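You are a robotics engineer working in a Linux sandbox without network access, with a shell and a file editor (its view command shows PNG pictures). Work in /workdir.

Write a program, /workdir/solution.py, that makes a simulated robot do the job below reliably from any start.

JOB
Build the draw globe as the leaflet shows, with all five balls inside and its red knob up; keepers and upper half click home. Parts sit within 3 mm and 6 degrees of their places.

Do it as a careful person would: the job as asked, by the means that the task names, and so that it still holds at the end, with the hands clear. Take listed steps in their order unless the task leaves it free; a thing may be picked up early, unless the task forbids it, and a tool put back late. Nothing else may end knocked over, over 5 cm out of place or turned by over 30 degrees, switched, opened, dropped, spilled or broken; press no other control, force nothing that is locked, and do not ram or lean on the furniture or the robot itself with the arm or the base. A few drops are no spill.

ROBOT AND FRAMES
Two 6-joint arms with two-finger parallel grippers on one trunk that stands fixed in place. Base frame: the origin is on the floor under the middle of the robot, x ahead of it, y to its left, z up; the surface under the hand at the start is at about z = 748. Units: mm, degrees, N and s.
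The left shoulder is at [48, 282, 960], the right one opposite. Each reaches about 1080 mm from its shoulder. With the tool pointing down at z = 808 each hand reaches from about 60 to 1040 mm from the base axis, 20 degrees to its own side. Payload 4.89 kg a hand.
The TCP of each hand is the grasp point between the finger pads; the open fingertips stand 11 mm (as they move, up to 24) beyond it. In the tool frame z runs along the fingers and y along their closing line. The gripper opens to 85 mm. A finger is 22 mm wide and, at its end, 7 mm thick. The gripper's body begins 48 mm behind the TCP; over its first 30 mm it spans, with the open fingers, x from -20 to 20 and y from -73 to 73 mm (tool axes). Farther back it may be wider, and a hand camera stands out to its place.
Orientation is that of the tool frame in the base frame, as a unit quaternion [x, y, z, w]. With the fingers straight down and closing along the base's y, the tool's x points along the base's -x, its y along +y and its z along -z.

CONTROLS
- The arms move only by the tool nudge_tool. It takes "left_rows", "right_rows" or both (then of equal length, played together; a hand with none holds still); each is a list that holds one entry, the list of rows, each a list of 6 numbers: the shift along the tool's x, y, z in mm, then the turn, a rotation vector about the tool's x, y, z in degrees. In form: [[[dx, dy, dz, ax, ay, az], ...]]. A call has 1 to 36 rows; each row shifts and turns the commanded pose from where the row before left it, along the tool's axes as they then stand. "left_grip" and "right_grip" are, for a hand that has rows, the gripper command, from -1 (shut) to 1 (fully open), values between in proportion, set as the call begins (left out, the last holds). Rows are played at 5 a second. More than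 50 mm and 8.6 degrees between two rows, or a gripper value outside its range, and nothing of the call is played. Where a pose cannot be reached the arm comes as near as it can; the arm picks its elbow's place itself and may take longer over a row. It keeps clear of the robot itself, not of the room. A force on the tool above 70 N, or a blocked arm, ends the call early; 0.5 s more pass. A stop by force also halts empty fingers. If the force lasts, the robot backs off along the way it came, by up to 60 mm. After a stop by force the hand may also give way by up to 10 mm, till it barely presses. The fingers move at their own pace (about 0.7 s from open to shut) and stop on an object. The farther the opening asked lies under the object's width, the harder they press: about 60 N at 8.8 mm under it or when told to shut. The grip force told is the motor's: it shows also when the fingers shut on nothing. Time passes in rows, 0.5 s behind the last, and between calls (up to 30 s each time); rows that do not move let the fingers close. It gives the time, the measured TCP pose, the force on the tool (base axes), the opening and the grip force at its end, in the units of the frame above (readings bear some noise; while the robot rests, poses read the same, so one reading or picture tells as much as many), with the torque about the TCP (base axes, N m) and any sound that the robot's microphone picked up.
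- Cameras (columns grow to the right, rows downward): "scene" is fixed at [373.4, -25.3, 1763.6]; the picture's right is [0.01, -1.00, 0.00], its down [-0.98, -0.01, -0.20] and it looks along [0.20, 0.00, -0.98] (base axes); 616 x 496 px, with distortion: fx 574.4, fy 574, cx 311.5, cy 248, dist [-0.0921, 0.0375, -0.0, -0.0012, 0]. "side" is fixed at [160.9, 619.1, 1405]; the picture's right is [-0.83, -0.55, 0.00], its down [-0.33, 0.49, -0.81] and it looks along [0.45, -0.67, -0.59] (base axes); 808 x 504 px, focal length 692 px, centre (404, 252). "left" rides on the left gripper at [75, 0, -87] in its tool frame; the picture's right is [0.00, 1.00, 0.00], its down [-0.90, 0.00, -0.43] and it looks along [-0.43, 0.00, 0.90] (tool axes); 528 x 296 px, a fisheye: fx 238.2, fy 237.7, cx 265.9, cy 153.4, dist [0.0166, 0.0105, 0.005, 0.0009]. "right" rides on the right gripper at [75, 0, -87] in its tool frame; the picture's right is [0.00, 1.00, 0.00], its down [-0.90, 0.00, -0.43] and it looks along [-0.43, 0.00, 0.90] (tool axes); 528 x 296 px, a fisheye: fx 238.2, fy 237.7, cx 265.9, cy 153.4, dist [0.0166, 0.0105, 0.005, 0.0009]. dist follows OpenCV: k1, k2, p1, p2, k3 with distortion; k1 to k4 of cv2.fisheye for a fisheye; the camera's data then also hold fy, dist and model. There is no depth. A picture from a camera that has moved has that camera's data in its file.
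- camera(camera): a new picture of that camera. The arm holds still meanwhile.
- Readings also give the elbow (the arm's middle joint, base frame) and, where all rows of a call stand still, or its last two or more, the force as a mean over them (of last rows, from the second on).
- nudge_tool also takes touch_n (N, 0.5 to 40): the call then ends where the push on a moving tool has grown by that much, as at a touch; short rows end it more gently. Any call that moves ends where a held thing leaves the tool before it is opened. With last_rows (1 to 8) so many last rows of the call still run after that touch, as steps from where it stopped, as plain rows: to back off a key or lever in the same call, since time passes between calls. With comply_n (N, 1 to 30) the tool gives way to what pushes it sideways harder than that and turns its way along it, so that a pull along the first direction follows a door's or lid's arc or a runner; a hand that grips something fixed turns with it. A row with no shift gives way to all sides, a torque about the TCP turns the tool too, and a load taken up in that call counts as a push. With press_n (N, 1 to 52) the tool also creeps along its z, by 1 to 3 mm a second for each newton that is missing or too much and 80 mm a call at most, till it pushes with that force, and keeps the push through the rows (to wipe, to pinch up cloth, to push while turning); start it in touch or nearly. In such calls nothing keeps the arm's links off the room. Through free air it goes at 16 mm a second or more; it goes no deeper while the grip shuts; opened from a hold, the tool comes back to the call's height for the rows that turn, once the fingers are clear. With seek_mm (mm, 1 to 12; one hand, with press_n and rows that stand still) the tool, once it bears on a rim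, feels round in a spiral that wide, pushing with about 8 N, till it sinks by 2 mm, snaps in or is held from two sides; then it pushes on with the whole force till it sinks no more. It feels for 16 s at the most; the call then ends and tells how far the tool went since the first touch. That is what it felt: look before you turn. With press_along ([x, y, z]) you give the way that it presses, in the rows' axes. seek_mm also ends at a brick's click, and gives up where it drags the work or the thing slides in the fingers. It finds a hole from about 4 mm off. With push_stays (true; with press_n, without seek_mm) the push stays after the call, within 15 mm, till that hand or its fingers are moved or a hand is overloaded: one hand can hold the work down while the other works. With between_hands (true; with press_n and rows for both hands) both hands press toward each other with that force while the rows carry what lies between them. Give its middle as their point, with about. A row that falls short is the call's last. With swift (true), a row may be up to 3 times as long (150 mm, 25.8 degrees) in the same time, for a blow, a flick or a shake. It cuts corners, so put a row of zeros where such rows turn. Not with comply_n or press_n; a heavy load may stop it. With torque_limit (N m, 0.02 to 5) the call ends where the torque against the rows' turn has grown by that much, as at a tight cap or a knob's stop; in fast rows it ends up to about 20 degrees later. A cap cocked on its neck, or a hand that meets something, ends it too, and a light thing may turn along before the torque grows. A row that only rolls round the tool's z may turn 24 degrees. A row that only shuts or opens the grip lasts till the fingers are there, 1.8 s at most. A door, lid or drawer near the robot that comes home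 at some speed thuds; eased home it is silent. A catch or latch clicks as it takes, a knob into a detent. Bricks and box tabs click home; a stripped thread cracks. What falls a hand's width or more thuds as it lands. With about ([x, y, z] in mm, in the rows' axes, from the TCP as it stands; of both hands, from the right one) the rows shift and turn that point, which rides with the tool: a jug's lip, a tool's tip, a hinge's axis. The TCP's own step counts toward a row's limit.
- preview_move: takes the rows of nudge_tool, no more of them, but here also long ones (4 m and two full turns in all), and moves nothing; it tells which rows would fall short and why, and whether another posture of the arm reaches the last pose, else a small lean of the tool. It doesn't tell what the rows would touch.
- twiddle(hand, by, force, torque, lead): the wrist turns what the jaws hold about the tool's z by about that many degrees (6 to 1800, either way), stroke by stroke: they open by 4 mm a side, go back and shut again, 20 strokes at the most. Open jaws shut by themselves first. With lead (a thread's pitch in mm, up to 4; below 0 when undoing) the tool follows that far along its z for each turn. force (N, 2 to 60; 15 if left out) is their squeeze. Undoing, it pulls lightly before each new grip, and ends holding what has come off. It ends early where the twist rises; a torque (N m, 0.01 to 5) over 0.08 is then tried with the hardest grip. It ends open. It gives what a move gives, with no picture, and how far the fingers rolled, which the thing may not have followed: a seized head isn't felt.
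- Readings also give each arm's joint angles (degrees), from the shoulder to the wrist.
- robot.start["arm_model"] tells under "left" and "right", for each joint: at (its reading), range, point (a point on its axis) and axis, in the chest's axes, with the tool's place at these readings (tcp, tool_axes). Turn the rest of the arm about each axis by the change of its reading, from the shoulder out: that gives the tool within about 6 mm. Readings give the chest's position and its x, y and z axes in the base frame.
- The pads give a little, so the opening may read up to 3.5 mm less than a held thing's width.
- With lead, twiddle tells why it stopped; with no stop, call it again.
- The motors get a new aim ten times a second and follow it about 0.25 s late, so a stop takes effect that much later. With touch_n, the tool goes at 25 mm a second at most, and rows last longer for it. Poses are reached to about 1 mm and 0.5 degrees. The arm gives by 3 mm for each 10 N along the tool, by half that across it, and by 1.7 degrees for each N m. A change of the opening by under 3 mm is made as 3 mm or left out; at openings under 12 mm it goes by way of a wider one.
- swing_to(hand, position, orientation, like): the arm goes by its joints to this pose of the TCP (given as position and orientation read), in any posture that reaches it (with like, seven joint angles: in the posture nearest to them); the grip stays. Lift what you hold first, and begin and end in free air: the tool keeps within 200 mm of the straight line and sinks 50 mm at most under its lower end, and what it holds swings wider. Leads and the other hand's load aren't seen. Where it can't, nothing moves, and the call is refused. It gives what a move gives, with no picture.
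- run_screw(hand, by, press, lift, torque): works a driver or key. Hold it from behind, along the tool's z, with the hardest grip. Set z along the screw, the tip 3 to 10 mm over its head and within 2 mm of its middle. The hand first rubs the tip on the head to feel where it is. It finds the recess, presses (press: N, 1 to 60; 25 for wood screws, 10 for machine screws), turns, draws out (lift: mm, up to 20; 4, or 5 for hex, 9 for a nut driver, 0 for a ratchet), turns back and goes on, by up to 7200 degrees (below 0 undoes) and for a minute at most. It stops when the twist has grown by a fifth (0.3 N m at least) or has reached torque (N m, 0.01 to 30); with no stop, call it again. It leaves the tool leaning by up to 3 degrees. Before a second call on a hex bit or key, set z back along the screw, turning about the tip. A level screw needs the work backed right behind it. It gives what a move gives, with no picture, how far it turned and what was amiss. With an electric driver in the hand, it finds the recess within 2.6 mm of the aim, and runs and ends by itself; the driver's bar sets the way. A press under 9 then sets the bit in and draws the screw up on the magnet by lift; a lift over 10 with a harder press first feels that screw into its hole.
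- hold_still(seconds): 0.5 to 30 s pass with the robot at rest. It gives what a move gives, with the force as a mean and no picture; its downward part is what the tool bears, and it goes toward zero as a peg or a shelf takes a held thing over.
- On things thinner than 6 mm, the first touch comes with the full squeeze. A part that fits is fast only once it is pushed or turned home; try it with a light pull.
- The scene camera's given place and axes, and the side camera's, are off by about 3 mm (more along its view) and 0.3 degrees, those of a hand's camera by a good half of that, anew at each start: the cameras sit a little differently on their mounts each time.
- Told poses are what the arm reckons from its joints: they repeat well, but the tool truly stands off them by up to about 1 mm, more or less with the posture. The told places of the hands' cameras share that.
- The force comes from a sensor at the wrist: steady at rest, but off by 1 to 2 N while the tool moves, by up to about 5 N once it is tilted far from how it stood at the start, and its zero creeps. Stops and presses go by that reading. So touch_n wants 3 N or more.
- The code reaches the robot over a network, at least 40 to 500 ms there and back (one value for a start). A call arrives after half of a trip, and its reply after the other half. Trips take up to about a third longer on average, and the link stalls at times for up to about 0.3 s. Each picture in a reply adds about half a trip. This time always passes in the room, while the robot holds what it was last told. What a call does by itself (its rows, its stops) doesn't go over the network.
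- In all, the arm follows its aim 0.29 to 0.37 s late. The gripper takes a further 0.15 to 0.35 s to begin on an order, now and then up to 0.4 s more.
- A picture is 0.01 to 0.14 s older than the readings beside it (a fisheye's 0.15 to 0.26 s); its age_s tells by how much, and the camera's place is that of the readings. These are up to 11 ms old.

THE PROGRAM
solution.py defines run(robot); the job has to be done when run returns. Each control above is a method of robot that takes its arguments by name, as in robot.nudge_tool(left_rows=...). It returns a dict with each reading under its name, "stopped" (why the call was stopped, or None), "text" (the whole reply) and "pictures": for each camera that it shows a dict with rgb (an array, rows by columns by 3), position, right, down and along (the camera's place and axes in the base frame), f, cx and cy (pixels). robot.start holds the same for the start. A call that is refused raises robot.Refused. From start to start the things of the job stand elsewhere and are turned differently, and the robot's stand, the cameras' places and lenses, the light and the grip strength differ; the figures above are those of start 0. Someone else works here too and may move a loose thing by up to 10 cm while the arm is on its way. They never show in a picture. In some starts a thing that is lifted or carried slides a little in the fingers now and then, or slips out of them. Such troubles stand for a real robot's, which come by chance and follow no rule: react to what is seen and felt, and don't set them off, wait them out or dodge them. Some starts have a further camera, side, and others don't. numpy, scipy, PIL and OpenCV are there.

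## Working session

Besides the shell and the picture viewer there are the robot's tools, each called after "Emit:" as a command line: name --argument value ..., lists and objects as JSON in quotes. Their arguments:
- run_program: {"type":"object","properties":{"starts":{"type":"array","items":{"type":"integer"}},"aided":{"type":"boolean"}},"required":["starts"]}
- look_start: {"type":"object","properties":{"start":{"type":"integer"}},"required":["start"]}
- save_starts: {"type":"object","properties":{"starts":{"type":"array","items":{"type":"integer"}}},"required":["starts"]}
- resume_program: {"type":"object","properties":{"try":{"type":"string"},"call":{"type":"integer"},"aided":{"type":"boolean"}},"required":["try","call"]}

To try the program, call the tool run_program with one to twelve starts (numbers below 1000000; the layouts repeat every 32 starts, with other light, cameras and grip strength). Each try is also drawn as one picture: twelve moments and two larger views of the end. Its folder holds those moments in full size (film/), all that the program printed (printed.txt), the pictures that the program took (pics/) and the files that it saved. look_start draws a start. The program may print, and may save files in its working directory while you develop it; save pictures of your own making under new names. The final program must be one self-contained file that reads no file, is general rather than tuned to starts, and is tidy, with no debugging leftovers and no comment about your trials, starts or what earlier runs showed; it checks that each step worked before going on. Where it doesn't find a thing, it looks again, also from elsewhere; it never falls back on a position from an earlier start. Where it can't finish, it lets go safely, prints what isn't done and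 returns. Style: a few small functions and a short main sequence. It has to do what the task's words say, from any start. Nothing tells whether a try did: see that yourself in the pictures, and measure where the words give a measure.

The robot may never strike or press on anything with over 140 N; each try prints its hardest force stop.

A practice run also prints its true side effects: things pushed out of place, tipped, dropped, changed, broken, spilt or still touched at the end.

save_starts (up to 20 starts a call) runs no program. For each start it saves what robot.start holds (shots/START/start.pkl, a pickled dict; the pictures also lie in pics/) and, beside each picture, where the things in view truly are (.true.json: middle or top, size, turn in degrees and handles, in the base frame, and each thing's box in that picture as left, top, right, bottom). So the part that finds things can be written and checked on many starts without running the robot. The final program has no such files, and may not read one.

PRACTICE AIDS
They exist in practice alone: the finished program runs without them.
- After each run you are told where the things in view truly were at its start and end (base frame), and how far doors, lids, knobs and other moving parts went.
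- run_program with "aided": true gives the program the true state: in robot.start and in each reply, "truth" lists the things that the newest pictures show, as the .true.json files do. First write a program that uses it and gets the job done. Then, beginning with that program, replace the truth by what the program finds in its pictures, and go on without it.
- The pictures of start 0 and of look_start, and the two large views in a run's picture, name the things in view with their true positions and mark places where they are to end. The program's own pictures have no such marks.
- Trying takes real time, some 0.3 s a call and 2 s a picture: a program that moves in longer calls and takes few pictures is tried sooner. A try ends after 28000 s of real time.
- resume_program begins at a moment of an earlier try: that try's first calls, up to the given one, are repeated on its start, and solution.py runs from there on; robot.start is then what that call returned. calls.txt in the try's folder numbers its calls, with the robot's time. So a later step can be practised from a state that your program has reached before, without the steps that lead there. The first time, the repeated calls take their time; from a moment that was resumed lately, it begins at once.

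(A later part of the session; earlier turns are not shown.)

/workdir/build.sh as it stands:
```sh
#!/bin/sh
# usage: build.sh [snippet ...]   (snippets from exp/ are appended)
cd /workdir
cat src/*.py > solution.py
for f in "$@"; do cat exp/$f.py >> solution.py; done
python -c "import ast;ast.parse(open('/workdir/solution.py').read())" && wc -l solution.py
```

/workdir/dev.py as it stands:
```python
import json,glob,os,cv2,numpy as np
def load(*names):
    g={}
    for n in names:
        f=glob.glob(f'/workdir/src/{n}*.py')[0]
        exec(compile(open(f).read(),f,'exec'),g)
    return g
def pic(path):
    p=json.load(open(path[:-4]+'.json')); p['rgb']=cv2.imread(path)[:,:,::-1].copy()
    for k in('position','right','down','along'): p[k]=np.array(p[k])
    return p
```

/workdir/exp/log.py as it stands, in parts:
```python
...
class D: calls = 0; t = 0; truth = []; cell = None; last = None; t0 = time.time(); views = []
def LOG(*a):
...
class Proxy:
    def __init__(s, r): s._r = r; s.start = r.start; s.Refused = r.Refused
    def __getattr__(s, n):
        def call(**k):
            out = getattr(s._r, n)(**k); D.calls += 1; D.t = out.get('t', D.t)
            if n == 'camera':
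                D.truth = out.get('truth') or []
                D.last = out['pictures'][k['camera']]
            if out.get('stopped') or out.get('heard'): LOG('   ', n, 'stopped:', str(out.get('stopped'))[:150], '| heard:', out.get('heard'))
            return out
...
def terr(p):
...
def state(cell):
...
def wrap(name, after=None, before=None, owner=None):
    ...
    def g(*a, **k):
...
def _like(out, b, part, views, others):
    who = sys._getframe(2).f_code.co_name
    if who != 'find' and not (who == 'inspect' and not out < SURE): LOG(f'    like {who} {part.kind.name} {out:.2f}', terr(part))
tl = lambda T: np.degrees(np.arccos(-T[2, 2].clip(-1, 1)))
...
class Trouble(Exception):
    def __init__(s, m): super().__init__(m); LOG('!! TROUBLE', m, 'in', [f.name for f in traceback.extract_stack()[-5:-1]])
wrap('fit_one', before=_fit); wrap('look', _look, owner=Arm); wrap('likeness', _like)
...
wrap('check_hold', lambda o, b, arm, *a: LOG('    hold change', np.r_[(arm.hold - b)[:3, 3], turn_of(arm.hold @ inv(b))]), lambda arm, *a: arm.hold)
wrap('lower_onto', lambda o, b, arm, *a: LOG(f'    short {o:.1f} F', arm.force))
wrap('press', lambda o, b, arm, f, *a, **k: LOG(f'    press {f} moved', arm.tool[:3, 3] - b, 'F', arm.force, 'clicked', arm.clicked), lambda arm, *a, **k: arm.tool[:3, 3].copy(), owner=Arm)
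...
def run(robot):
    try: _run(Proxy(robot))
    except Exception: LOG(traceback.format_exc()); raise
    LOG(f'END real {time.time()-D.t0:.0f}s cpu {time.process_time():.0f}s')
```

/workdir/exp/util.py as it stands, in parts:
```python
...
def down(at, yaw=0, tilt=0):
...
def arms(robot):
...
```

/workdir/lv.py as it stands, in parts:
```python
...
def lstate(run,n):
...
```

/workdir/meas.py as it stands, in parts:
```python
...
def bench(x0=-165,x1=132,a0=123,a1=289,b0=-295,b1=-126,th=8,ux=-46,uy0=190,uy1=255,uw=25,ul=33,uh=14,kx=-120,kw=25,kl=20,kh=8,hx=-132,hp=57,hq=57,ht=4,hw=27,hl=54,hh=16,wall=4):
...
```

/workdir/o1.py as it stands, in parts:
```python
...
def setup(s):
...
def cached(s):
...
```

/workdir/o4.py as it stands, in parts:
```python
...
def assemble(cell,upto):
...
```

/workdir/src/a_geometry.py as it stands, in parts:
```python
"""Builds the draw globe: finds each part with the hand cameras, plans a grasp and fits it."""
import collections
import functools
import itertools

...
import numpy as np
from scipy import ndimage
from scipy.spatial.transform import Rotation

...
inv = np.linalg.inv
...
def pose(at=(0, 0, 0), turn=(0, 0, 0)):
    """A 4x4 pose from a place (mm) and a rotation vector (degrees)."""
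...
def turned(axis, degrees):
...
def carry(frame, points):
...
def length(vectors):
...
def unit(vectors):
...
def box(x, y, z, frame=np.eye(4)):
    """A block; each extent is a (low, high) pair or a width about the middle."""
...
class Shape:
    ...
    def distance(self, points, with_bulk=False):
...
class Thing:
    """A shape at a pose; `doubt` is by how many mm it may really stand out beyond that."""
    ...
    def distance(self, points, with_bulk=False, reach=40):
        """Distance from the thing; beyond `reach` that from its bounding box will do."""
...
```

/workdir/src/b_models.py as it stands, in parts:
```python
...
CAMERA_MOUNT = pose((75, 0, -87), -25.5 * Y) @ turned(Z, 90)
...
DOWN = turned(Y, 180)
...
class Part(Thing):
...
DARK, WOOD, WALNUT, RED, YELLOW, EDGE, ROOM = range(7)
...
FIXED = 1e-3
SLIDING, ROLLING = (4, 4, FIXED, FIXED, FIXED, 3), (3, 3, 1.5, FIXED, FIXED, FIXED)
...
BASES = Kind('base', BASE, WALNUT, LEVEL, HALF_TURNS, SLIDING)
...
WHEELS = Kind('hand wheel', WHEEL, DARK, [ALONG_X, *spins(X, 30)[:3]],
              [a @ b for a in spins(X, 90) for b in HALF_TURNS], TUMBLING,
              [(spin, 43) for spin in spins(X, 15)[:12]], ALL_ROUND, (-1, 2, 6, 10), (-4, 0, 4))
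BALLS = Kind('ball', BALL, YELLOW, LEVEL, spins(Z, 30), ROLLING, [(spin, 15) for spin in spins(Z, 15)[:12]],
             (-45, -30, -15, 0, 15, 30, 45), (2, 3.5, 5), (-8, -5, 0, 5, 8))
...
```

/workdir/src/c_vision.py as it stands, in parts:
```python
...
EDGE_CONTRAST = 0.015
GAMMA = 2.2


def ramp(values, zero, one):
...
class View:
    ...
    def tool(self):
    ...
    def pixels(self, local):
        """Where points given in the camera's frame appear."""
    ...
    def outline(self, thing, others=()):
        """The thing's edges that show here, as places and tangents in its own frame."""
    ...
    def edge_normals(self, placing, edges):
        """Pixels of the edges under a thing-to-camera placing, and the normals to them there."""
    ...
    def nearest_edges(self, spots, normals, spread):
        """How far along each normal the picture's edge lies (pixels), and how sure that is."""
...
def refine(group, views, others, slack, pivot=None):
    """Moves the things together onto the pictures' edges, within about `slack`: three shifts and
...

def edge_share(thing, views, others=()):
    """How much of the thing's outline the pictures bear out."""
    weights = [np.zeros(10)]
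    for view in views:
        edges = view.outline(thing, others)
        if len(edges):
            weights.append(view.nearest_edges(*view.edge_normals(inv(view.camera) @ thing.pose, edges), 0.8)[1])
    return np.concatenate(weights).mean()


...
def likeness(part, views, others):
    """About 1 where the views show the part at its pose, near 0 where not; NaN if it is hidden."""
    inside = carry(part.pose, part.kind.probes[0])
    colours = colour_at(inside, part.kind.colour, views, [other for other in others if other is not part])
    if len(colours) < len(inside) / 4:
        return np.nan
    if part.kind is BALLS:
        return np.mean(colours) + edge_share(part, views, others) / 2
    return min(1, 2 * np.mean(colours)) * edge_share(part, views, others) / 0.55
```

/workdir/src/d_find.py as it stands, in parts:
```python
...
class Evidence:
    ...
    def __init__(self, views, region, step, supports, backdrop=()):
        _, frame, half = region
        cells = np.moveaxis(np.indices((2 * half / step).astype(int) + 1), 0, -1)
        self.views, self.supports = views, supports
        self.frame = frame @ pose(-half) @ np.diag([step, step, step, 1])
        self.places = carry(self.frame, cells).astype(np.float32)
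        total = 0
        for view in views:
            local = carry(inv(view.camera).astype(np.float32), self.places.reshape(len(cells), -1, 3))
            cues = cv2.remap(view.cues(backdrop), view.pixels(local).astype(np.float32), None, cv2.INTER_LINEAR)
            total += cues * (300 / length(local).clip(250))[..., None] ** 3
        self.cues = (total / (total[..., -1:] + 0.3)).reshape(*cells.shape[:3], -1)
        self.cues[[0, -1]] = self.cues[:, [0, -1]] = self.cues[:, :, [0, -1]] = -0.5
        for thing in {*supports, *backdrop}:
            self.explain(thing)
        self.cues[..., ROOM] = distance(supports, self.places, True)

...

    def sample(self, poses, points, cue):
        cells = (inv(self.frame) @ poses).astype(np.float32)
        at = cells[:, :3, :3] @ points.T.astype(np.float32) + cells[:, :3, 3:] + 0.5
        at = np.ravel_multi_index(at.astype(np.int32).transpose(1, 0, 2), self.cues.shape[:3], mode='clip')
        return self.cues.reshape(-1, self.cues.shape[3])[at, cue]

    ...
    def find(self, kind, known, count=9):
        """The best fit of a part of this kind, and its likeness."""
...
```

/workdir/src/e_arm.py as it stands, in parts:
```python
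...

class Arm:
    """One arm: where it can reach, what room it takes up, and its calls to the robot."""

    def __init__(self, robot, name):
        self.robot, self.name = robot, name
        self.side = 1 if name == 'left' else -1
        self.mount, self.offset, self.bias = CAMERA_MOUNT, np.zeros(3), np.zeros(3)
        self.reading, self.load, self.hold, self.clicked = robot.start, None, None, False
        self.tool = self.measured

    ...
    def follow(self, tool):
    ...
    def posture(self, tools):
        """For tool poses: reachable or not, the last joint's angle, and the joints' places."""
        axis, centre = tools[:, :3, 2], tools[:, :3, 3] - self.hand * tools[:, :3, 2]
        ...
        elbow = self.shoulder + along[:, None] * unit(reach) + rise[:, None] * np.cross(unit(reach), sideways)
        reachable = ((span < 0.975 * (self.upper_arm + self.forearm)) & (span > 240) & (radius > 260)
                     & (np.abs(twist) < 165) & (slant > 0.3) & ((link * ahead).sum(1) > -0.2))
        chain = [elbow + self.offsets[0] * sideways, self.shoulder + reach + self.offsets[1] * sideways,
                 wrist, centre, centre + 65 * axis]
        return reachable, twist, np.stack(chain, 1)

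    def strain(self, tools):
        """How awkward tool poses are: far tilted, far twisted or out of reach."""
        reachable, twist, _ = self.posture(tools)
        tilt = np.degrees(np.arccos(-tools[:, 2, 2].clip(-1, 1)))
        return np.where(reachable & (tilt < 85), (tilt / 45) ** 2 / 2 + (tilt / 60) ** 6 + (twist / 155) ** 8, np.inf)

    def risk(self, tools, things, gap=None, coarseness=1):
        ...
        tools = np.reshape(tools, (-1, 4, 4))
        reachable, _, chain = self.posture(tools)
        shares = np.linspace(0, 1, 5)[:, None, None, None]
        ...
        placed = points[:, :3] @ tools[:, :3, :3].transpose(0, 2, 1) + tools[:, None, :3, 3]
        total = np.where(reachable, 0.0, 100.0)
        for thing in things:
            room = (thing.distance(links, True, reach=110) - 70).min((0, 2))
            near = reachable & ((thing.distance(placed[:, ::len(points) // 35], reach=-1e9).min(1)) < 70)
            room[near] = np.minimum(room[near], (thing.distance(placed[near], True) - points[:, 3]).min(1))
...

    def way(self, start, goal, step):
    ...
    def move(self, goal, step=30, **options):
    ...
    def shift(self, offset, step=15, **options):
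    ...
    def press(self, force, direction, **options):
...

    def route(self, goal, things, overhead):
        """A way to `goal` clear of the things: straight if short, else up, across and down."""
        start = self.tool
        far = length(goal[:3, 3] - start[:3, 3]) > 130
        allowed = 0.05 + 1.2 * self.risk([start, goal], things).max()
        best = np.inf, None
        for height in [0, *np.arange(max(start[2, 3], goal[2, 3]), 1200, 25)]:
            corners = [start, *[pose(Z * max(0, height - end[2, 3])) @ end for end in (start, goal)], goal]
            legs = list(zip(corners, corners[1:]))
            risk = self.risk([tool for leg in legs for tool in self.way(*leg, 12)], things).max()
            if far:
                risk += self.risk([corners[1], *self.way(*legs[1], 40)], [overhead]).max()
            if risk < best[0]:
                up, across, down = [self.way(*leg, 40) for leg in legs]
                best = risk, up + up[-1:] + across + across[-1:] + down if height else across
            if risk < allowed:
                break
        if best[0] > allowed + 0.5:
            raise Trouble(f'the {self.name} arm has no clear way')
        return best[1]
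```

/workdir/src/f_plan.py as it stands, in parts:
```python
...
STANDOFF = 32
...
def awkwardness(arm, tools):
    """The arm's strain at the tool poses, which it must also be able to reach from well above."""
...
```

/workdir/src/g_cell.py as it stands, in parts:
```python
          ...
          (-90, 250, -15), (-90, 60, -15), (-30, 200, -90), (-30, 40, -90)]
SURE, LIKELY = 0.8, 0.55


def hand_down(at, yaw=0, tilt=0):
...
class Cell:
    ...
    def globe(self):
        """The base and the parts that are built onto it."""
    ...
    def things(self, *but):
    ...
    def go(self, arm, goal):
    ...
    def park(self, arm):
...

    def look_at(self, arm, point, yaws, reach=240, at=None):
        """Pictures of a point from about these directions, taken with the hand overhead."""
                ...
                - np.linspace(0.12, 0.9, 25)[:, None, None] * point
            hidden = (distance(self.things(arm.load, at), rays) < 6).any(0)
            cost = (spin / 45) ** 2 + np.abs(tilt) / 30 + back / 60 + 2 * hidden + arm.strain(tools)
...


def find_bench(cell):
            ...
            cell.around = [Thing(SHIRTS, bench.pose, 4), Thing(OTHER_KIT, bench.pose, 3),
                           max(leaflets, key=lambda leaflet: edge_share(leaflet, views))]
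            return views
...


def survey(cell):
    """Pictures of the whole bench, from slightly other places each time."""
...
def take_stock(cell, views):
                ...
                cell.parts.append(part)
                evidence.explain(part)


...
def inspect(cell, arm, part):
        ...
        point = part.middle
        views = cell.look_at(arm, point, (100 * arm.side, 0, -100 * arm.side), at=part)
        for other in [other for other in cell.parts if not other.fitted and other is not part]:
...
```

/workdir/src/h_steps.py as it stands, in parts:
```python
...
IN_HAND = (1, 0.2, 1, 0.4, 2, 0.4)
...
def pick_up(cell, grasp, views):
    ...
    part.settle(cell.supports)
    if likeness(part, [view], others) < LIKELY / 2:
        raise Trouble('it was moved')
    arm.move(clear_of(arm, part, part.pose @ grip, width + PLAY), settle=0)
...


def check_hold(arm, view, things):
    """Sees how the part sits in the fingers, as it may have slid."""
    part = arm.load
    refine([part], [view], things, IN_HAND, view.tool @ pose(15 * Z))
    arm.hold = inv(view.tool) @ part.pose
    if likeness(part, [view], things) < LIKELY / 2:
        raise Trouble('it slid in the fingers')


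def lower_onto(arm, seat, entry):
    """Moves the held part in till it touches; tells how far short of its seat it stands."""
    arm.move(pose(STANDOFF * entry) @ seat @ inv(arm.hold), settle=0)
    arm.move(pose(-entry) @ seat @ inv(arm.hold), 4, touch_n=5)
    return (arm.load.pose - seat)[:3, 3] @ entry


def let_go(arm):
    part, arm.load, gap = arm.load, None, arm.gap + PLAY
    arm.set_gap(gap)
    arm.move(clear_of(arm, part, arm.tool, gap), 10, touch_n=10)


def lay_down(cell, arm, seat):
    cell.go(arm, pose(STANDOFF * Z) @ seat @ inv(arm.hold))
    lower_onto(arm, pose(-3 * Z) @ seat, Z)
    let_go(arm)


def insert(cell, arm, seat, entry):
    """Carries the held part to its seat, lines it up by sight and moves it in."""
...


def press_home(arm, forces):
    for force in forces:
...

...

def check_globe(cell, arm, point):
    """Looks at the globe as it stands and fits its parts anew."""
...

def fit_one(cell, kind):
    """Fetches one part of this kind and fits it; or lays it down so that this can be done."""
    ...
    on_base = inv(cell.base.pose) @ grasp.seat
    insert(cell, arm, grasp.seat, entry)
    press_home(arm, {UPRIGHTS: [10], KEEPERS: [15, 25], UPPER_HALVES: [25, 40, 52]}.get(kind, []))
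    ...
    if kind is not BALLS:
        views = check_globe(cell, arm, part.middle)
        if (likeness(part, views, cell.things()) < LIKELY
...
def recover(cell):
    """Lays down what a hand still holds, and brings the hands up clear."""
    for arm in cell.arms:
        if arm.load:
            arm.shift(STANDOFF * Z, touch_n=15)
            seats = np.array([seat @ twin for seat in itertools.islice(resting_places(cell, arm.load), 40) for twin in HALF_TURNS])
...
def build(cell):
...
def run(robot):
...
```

View /workdir/v/a.png

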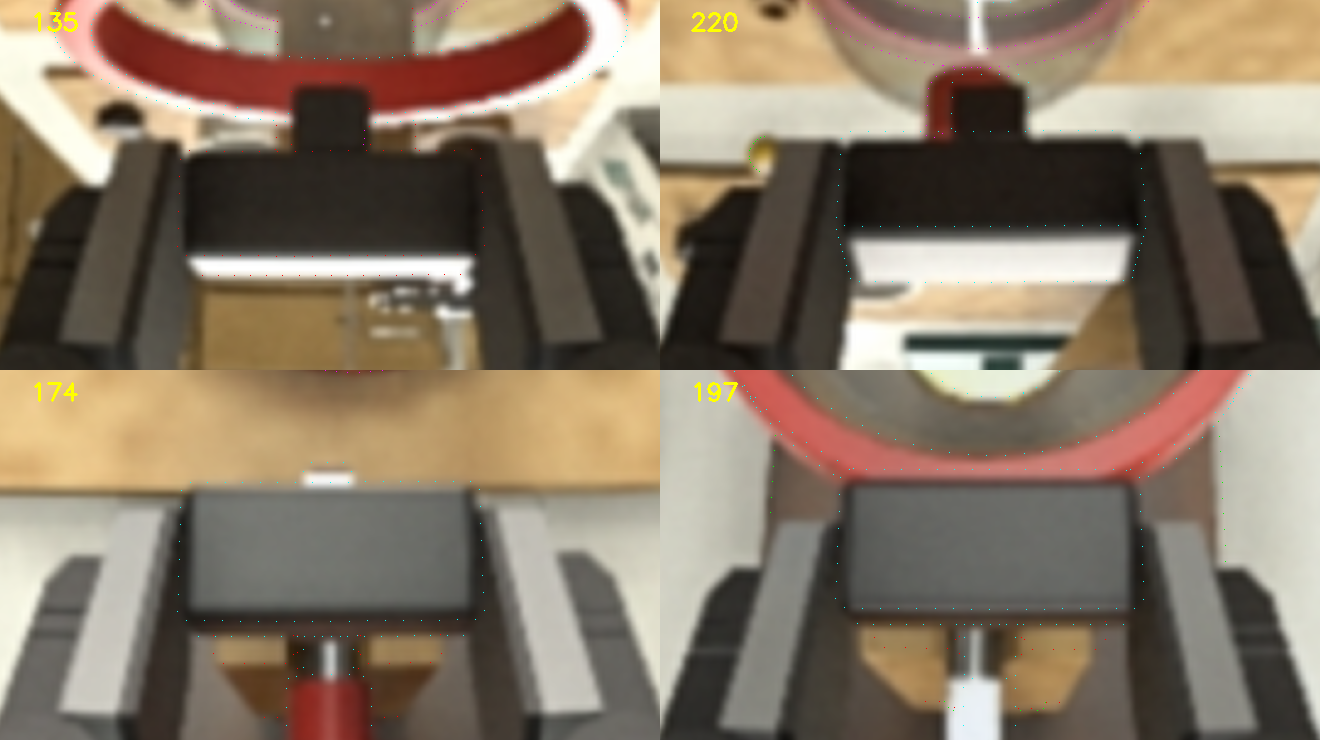

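```bash
cd /workdir && python - <<'EOF'
p='src/c_vision.py'; s=open(p).read()
s=s.replace('''def edge_share(thing, views, others=()):
    """How much of the thing's outline the pictures bear out."""
    weights = [np.zeros(10)]
    for view in views:
        edges = view.outline(thing, others)
        if len(edges):
            weights.append(view.nearest_edges(*view.edge_normals(inv(view.camera) @ thing.pose, edges), 0.8)[1])
    return np.concatenate(weights).mean()
''','''def edge_share(group, views, others=(), unseen=0.0):
    """How much of the things' outlines the pictures bear out; `unseen` where they show none."""
    weights = [np.full(10, unseen)]
    for thing, view in itertools.product(group, views):
        edges = view.outline(thing, others)
        if len(edges):
            weights.append(view.nearest_edges(*view.edge_normals(inv(view.camera) @ thing.pose, edges), 0.8)[1])
    return np.concatenate(weights).mean()
''')
s=s.replace("edge_share(part, views, others)","edge_share([part], views, others)")
s+='''

def still_there(part, view, others):
    """Whether one view, with its glare and its narrow sight, speaks for the part being at its pose."""
    return edge_share([part], [view], others, 0.5) > 0.25 or not likeness(part, [view], others) < LIKELY
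'''
s=s.replace("GAMMA = 2.2\n","GAMMA = 2.2\nSURE, LIKELY = 0.8, 0.55\n")
open(p,'w').write(s)

p='src/g_cell.py'; s=open(p).read()
s=s.replace("SURE, LIKELY = 0.8, 0.55\n","")
s=s.replace("edge_share(leaflet, views)","edge_share([leaflet], views)")
s=s.replace('''            rays = point + np.linspace(0.12, 0.9, 25)[:, None, None] * (tools @ CAMERA_MOUNT)[:, :3, 3] \\
                - np.linspace(0.12, 0.9, 25)[:, None, None] * point
''','''            rays = point + np.linspace(0.12, 0.9, 25)[:, None, None] * ((tools @ CAMERA_MOUNT)[:, :3, 3] - point)
''')
s+='''

def check_globe(cell, arm):
    """Looks at the globe as it stands, finds it again if it was moved, and fits its parts anew."""
    base = cell.base
    for _ in range(3):
        point = carry(base.pose, 40 * Z * min(2, len(cell.globe) - 1))
        views = cell.look_at(arm, point, (70 * arm.side, -70 * arm.side), 260, cell.globe)
        refine(cell.globe, views, cell.things(), SLIDING)
        if likeness(base, views, cell.things()) > SURE:
            break
        evidence = cell.evidence(views, box(460, 400, (-8, 32), base.pose), 4, *cell.globe)
        found, like = evidence.find(BASES, cell.things(*cell.globe), 3)
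        if like > max(LIKELY, likeness(base, views, cell.things())):
            motion = found.pose @ turned(Z, 180 * (found.pose[:3, 0] @ base.pose[:3, 0] < 0)) @ inv(base.pose)
            for part in cell.globe:
                part.pose = motion @ part.pose
    for part in cell.globe[1:]:
        refine([part], views, cell.things(), (1, 1, FIXED, 0.5, 1, 0.5), pose(part.pose[:3, 3]))
    return views
'''
s=s.replace("def look_at(self, arm, point, yaws, reach=240, at=None):","def look_at(self, arm, point, yaws, reach=240, at=()):")
s=s.replace("self.things(arm.load, at)","self.things(arm.load, *at)")
s=s.replace("-100 * arm.side), at=part)","-100 * arm.side), at=[part])")
open(p,'w').write(s)

p='src/h_steps.py'; s=open(p).read()
s=s.replace("""    if likeness(part, [view], others) < LIKELY / 2:
        raise Trouble('it was moved')""","""    if not still_there(part, view, others):
        raise Trouble('it was moved')""")
a=s.index("def check_hold"); b=s.index("def let_go")
s=s[:a]+'''def check_hold(arm, view, things):
    """Sees how the part sits in the fingers, as it may have slid."""
    part = arm.load
    seen = Part(part.kind, part.pose)
    refine([seen], [view], things, IN_HAND, view.tool @ pose(15 * Z))
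    if edge_share([seen], [view], things) > edge_share([part], [view], things) + 0.15:
        part.pose, arm.hold = seen.pose, inv(view.tool) @ seen.pose
    if not still_there(part, view, things):
        raise Trouble('it slid in the fingers')


def shortfall(arm, seat, entry):
    return (arm.load.pose - seat)[:3, 3] @ entry


def lower_onto(arm, seat, entry, beyond):
    """Moves the held part in from its standoff till it touches."""
    arm.move(pose(STANDOFF * entry) @ seat @ inv(arm.hold), settle=0)
    arm.move(pose(-beyond * entry) @ seat @ inv(arm.hold), 4, touch_n=5)


'''+s[b:]
s=s.replace("lower_onto(arm, pose(-3 * Z) @ seat, Z)","lower_onto(arm, seat, Z, 4)")
a=s.index("def insert("); b=s.index("def press_home")
s=s[:a]+'''def sighted(cell, view, seat):
    """The seat's pose as this view has it, which cancels the arm's small errors of reckoning."""
    ghosts = [Thing(part.shape, part.pose) for part in cell.globe]
    refine(ghosts, [view], cell.things(*cell.globe), (1, 1, 0.5, 0.1, 0.1, 0.3), pose(seat[:3, 3]))
    return ghosts[0].pose @ inv(cell.base.pose) @ seat


def insert(cell, arm, on_base, entry):
    """Carries the held part to its seat, lines it up by sight and moves it in."""
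    part = arm.load
    for attempt, sideways in enumerate((0, 0, 0, 1, -1)):
        if attempt:
            check_globe(cell, arm)
        cell.go(arm, pose(STANDOFF * entry) @ cell.base.pose @ on_base @ inv(arm.hold))
        view = arm.look()
        check_hold(arm, view, cell.things(part))
        if not attempt and edge_share(cell.globe, [view], cell.things()) < 0.3:
            continue
        seat = pose(sideways * unit(np.cross(entry, arm.tool[:3, 1]))) @ sighted(cell, view, cell.base.pose @ on_base)
        lower_onto(arm, seat, entry, 0.5 + 2 * entry[2])
        if shortfall(arm, seat, entry) > 3.5 and part.kind not in (WHEELS, BALLS):
            arm.press(10, -entry, seek_mm=3)
        if shortfall(arm, seat, entry) < (10 if part.kind is BALLS else 3.5):
            return
        arm.shift((STANDOFF - shortfall(arm, seat, entry)) * entry, 8)
    raise Trouble('it does not go in')


'''+s[b:]
a=s.index("def check_globe"); b=s.index("def fit_one")
s=s[:a]+s[b:]
s=s.replace("    insert(cell, arm, grasp.seat, entry)","    insert(cell, arm, on_base, entry)")
s=s.replace("views = check_globe(cell, arm, part.middle)","views = check_globe(cell, arm)")
s=s.replace('''    for arm in cell.arms:
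        cell.park(arm)''','''    for arm in cell.arms:
        with contextlib.suppress(Trouble):
            cell.park(arm)''')
open(p,'w').write(s)
p='src/a_geometry.py'; s=open(p).read()
s=s.replace("import collections\n","import collections\nimport contextlib\n").replace("from scipy import ndimage\n","")
open(p,'w').write(s)
p='exp/log.py'; s=open(p).read()
s=s.replace("""wrap('lower_onto', lambda o, b, arm, *a: LOG(f'    short {o:.1f} F', arm.force))""","""wrap('lower_onto', lambda o, b, arm, seat, entry, *a: LOG(f'    short {shortfall(arm, seat, entry):.1f} F', arm.force))
wrap('sighted', lambda o, b, cell, view, seat: LOG(f'    sighted {edge_share(cell.globe, [view], cell.things()):.2f}', (o - seat)[:3, 3], terr(view.arm.load)))
wrap('still_there', lambda o, b, p, v, th: LOG(f'    there {o} {p.kind.name} edge {edge_share([p], [v], th, .5):.2f}', terr(p)))""")
s=s.replace("if who != 'find' and","if who not in ('find', 'still_there') and")
s=s.replace("str(out.get('stopped'))[:150]","str(out.get('stopped')).split('; the comm')[0][:130]")
s=s.replace("""    def __init__(s, m): super().__init__(m); LOG(""","""    def __init__(s, m): super().__init__(m); os.makedirs('st', exist_ok=True); pickle.dump(state(D.cell), open(f'st/t{D.calls}.pkl', 'wb')); LOG(""")
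open(p,'w').write(s)
EOF
cat > o6.py <<'EOF'
"""kinematic dry run with perfect vision on cached cells (o6.py 5) or on a logged state (o6.py 017_start5:40)"""
from lv import *
import traceback
def sim(cell,tag):
    t0=time.time(); N={'rows':0,'looks':0}
    def play(arm,tools,settle=2,gap=None,**o):
        N['rows']+=len(tools)+settle; arm.reading=dict(arm.reading); arm.clicked=True
        if tools:
            ok=arm.posture(np.array(tools))[0]
            if not ok.all(): print(tag,'  unreachable rows in',[f.name for f in traceback.extract_stack()[-4:-1]])
            arm.follow(tools[-1])
        if gap is not None: arm.reading[arm.name+'_finger_gap']=gap or N.get('w',0)
        return True
    def look(arm): N['looks']+=1; return types.SimpleNamespace(tool=arm.tool,arm=arm)
    Arm.play,Arm.look=play,look
    g.update(refine=lambda *a:None,likeness=lambda *a:1.,edge_share=lambda *a:.6,still_there=lambda *a:True)
    def pick(cell,gr,views): N['w']=gr.width; N['g']=gr; pick_up(cell,gr,views)
    def lay(cell,arm,seat): p=arm.load; lay_down(cell,arm,seat); p.pose=seat; print(tag,'  stopover',p.kind.name)
    g.update(pick_up=pick,lay_down=lay,prepare=lambda c:None)
    def rec(cell): traceback.print_exc(limit=-4,file=sys.stdout); raise SystemError
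    g['recover']=rec
    try:
        survey(cell); build(cell); [cell.park(a) for a in cell.arms]
    except SystemError: pickle.dump([(a.tool,a.hold) for a in cell.arms],open('/tmp/fail.pkl','wb'))
    except Trouble: traceback.print_exc(limit=-4,file=sys.stdout)
    print(tag,'done',N['rows'],N['looks'],f'{time.time()-t0:.0f}s',flush=True)
for a in sys.argv[1:]:
    sim(lstate(*a.split(':')) if ':' in a else cached(int(a))[0],a)
EOF
./build.sh log; time timeout 580 ./par.sh o6.py 5 9 15 14 16 21 27 17 2>&1 | grep -v '\^\^\|~~'
```

```text
1447 solution.py
5   stopover keeper
5 done 2386 110 54s
15   stopover keeper
15   stopover keeper
15 done 2439 112 48s
16   stopover keeper
16   stopover keeper
16   stopover ball
16 done 2587 117 133s
27   stopover keeper
27   stopover keeper
ball: the right arm has no clear way
Traceback (most recent call last):
  File "/workdir/src/g_cell.py", line 68, in make_way
    self.park(self.arms[self.arms[0] is arm])
  File "/workdir/src/g_cell.py", line 65, in park
    self.go(arm, goal)
  File "/workdir/src/g_cell.py", line 58, in go
    if not arm.play(arm.route(goal, self.things(arm.load), self.overhead)):
  File "/workdir/src/e_arm.py", line 165, in route
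    raise Trouble(f'the {self.name} arm has no clear way')
Trouble: the right arm has no clear way
27 done 1961 92 73s
9   stopover keeper
9   stopover keeper
9 done 2523 115 44s
14   stopover keeper
14   stopover ball
14   stopover ball
14 done 2492 117 163s
21   stopover keeper
21 done 2175 107 46s
17   stopover keeper
17   stopover ball
17 done 2389 112 134s
real	6m29.153s
user	11m27.778s
sys	0m5.771s
```

```bash
cd /workdir && cat > o8.py <<'EOF'
from lv import *
cell,V=cached(27); T=pickle.load(open('/tmp/fail.pkl','rb')); arm=cell.arms[1]; arm.tool=T[1][0]
print(arm.tool, arm.posture(arm.tool[None])[:2])
goal=hand_down((480,560*arm.side,1120))
for h in 1120,1170:
    corners=[arm.tool,*[pose(Z*max(0,h-e[2,3]))@e for e in (arm.tool,goal)],goal]
    for leg in zip(corners,corners[1:]):
        w=np.array(arm.way(*leg,30)); r,tw,_=arm.posture(w); print(h,r.astype(int),tw.round())
EOF
python o8.py
```

```text
[[ -0.71  -0.71  -0.   690.87]
 [ -0.71   0.71  -0.   129.91]
 [  0.     0.    -1.   884.17]
 [  0.     0.     0.     1.  ]] (array([ True]), array([-13.13]))
1120 [1 1 1 1 1 0 0 0] [-13. -13. -13. -13. -13. -13. -13. -13.]
1120 [0 1 1 1 1 1 1 1 1 1 1 1 1 1 1 1 1 1 1 1 1 1 1 1 1] [-13. -12. -12. -12. -12. -12. -12. -12. -13. -13. -14. -14. -15. -17. -18. -19. -21. -22. -24. -26. -28. -30. -32. -34. -36.]
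1120 [1] [-36.]
1170 [1 1 1 1 1 0 0 0 0 0] [-13. -13. -13. -13. -13. -13. -13. -13. -13. -13.]
1170 [0 0 1 1 1 1 1 1 1 1 1 1 1 1 1 1 1 1 1 1 1 1 1 1 1] [-13. -12. -12. -12. -12. -12. -12. -12. -13. -13. -14. -14. -15. -17. -18. -19. -21. -22. -24. -26. -28. -30. -32. -34. -36.]
1170 [1 1] [-36. -36.]
```

```bash
cd /workdir && python - <<'EOF'
p='src/e_arm.py'; s=open(p).read()
s=s.replace('''"""For tool poses: reachable or not, the last joint's angle, and the joints' places."""''','''"""For tool poses: how far out of reach (below 0 if within), the last joint's angle, and the
        joints' places."""''')
a=s.index("        reachable = ((span"); b=s.index("        chain = [")
s=s[:a]+'''        excess = np.max([span / (self.upper_arm + self.forearm) - 0.975, 1 - span / 240, 1 - radius / 260,
                         np.abs(twist) / 165 - 1, 0.3 - slant, -0.2 - (link * ahead).sum(1)], 0)
'''+s[b:]
s=s.replace("return reachable, twist, np.stack(chain, 1)","return excess, twist, np.stack(chain, 1)")
s=s.replace("        reachable, twist, _ = self.posture(tools)","        excess, twist, _ = self.posture(tools)")
s=s.replace("np.where(reachable & (tilt < 85),","np.where((excess < 0) & (tilt < 85),")
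s=s.replace("        reachable, _, chain = self.posture(tools)","        excess, _, chain = self.posture(tools)")
s=s.replace("total = np.where(reachable, 0.0, 100.0)","total = 40 * excess.clip(0)")
s=s.replace("near = reachable & ((thing.distance(placed[:, ::len(points) // 35], reach=-1e9).min(1)) < 70)","near = thing.distance(placed[:, ::len(points) // 35], reach=-np.inf).min(1) < 70")
a=s.index("    def route(")
s=s[:a]+'''    def route(self, goal, things, overhead):
        """A way to `goal` clear of the things: straight if short, else up, across and down."""
        far = length((goal - self.tool)[:3, 3]) > 130
        allowed = 0.05 + 1.2 * self.risk([self.tool, goal], things).max()
        best = allowed + 0.5, None
        for upright, height in itertools.product((False, True), np.arange(min(self.tool[2, 3], goal[2, 3]), 1200, 25)):
            raised = [pose(Z * max(0, height - end[2, 3])) @ end for end in (self.tool, goal)]
            across = [straightened(end) for end in raised] if upright else raised
            corners = [self.tool, raised[0], *across, raised[1], goal]
            legs = [leg for leg in zip(corners, corners[1:]) if not np.allclose(*leg)] or [(goal, goal)]
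            risk = far * self.risk([across[0], *self.way(*across, 40)], [overhead], coarseness=3).max()
            if risk < best[0]:
                risk += self.risk([tool for leg in legs for tool in self.way(*leg, 12)], things).max()
            if risk < best[0]:
                best = risk, [tool for leg in legs for tool in (*self.way(*leg, 40), leg[1])][:-1]
            if risk < allowed:
                break
        if best[1] is None:
            raise Trouble(f'the {self.name} arm has no clear way')
        return best[1]
'''
s=s.replace('''class Arm:
''','''def straightened(tool):
    """The tool pose swung the short way till its fingers point down."""
    swing = np.degrees(np.arccos(-tool[2, 2].clip(-1, 1))) * unit(np.cross(Z, -tool[2, :3]))
    return tool @ pose(turn=swing)


class Arm:
''')
open(p,'w').write(s)
EOF
sed -i 's/ok=arm.posture(np.array(tools))\[0\]$/ok=arm.posture(np.array(tools))[0]<0.02/' o6.py
cat > o8.py <<'EOF'
from lv import *
from o4 import assemble
rng=np.random.default_rng(int(sys.argv[1])); cell,V=cached(int(sys.argv[1])); assemble(cell,BALLS); bad=0; t0=time.time()
for arm in cell.arms:
    arm.reading=dict(arm.reading); arm.reading[arm.name+'_finger_gap']=40; P=[]
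    while len(P)<60:
        T=pose(carry(cell.bench.pose,np.array([rng.uniform(-200,150),rng.uniform(-350,350),rng.choice([45,60,160])])),rng.uniform(-180,180)*Z)@DOWN@turned(Y,rng.choice([0,15,30,45,60,-15,-30,-45,-60]))
        if awkwardness(arm,T[None])[0]<4 and arm.risk(T,cell.things())[0]<.1: P.append(T if len(P)%3 else hand_down((480,560*arm.side,1120)))
    for a,b in zip(P,P[1:]):
        arm.tool=a
        try: arm.route(b,cell.things(),cell.overhead)
        except Trouble: bad+=1; print(arm.name,*[(T[:3,3].round(),T[:3,2],arm.posture(T[None])[1].round()) for T in (a,b)])
print(sys.argv[1],'bad',bad,'of 118',time.time()-t0)
EOF
export OMP_NUM_THREADS=1; python o8.py 5 & python o8.py 16; wait
```

```text
5 bad 0 of 118 2.777346611022949
16 bad 0 of 118 2.883582830429077
```

```bash
cd /workdir && sed -i "s/LOG(f'END real {time.time()-D.t0:.0f}s cpu {time.process_time():.0f}s')/import resource; LOG(f'END real {time.time()-D.t0:.0f}s cpu {time.process_time():.0f}s rss {resource.getrusage(0).ru_maxrss>>10}')/" exp/log.py && ./build.sh log && OMP_NUM_THREADS=1 python -c "
from o1 import *
import resource
setup(5); print(resource.getrusage(0).ru_maxrss>>10)"; free -m
```

```text
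1454 solution.py
5 3 5 38s off [-0.33 -0.83  0.  ] base yaw err 0.0 lead 0.94
     bas 142 | upp 114 | low 111 | upr 120 | upr 112 | han 127 | kee 112 | kee 103 | bal 114 | bal 112 | bal 102 | bal 101 | bal 93
919
               total        used        free      shared  buff/cache   available
Mem:            3984         310        3523          13         372        3674
Swap:              0           0           0
```

```bash
cd /workdir && python - <<'EOF'
p='src/d_find.py'; s=open(p).read()
a=s.index("        cells = np.moveaxis(np.indices((2"); b=s.index("    def sample(")
s=s[:a]+'''        counts = (2 * half / step).astype(int) + 1
        self.views, self.supports = views, supports
        self.frame = frame @ pose(-half) @ np.diag([step, step, step, 1])
        self.places = carry(self.frame.astype(np.float32), np.moveaxis(np.indices(counts, np.float32), 0, -1))
        self.cues = np.zeros((*counts, ROOM + 1), np.float32)
        for view in views:
            cues, to_camera = view.cues(backdrop), inv(view.camera).astype(np.float32)
            for layer, places in zip(self.cues, self.places):
                local = carry(to_camera, places)
                shown = cv2.remap(cues, view.pixels(local).astype(np.float32), None, cv2.INTER_LINEAR)
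                layer += shown * (300 / length(local).clip(250))[..., None] ** 3
        self.cues /= self.cues[..., -1:] + 0.3
        self.cues[[0, -1]] = self.cues[:, [0, -1]] = self.cues[:, :, [0, -1]] = -0.5
        self.explain({*supports, *backdrop})
        self.cues[..., ROOM] = [distance(supports, places, True) for places in self.places]

    def explain(self, things):
        """Takes the room of known things out of the evidence."""
        for thing, (layer, places) in itertools.product(things, zip(self.cues, self.places)):
            depth = thing.distance(places, True, reach=2)
            layer[depth < 1, :ROOM] = layer[depth < 1, :ROOM].clip(max=-0.01)
            layer[depth < -1.5, :ROOM] = -0.5

'''+s[b:]
open(p,'w').write(s)
p='src/g_cell.py'; s=open(p).read()
s=s.replace("evidence.explain(part)","evidence.explain([part])")
open(p,'w').write(s)
EOF
OMP_NUM_THREADS=1 python -c "
from o1 import *
import resource,cProfile,pstats
cProfile.run('setup(5)','/tmp/prof'); print(resource.getrusage(0).ru_maxrss>>10); pstats.Stats('/tmp/prof').sort_stats('cumtime').print_stats(22)" | cut -c1-150 | tail -36; ./build.sh log
```

```text
5 3 5 39s off [-0.33 -0.83  0.  ] base yaw err 0.0 lead 0.94
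     bas 142 | upp 114 | low 111 | upr 120 | upr 112 | han 127 | kee 112 | kee 103 | bal 114 | bal 112 | bal 102 | bal 100 | bal 92
458
Fri Jan  1 04:34:33 2027    /tmp/prof

         22438057 function calls (22438010 primitive calls) in 48.666 seconds

   Ordered by: cumulative time
   List reduced from 444 to 22 due to restriction <22>

   ncalls  tottime  percall  cumtime  percall filename:lineno(function)
        1    0.000    0.000   48.666   48.666 {built-in method builtins.exec}
        1    0.001    0.001   48.666   48.666 <string>:1(<module>)
        1    0.001    0.001   48.665   48.665 /workdir/o1.py:15(setup)
        1    0.000    0.000   38.600   38.600 /workdir/src/g_cell.py:144(take_stock)
       14    0.007    0.000   38.213    2.729 /workdir/src/d_find.py:79(find)
   186149    0.855    0.000   21.098    0.000 /workdir/src/a_geometry.py:175(distance)
     3203    0.793    0.000   20.498    0.006 /workdir/src/c_vision.py:89(sees)
    50542    0.206    0.000   19.030    0.000 /workdir/src/a_geometry.py:185(distance)
       14    1.400    0.100   18.905    1.350 /workdir/src/d_find.py:46(guesses)
     1452    0.078    0.000   17.665    0.012 /workdir/src/c_vision.py:106(outline)
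  1067121   11.056    0.000   16.236    0.000 /workdir/src/a_geometry.py:65(solid_distance)
     5170   14.420    0.003   15.044    0.003 /workdir/src/d_find.py:33(sample)
     1282    0.082    0.000   14.462    0.011 /workdir/src/d_find.py:39(score)
   105260    0.462    0.000   13.769    0.000 /workdir/src/a_geometry.py:124(distance)
       83    0.004    0.000   12.830    0.155 /workdir/src/c_vision.py:162(refine)
       94    0.001    0.000    7.508    0.080 /workdir/src/c_vision.py:205(likeness)
      148    0.007    0.000    6.380    0.043 /workdir/src/c_vision.py:189(edge_share)
  1201821    2.274    0.000    5.862    0.000 /workdir/src/a_geometry.py:42(length)
        1    0.000    0.000    5.292    5.292 /workdir/src/g_cell.py:126(find_base)
        3    0.000    0.000    4.501    1.500 /workdir/src/g_cell.py:53(evidence)
        3    0.264    0.088    4.501    1.500 /workdir/src/d_find.py:8(__init__)
        1    0.001    0.001    3.156    3.156 /workdir/src/g_cell.py:85(find_bench)


1456 solution.py
```

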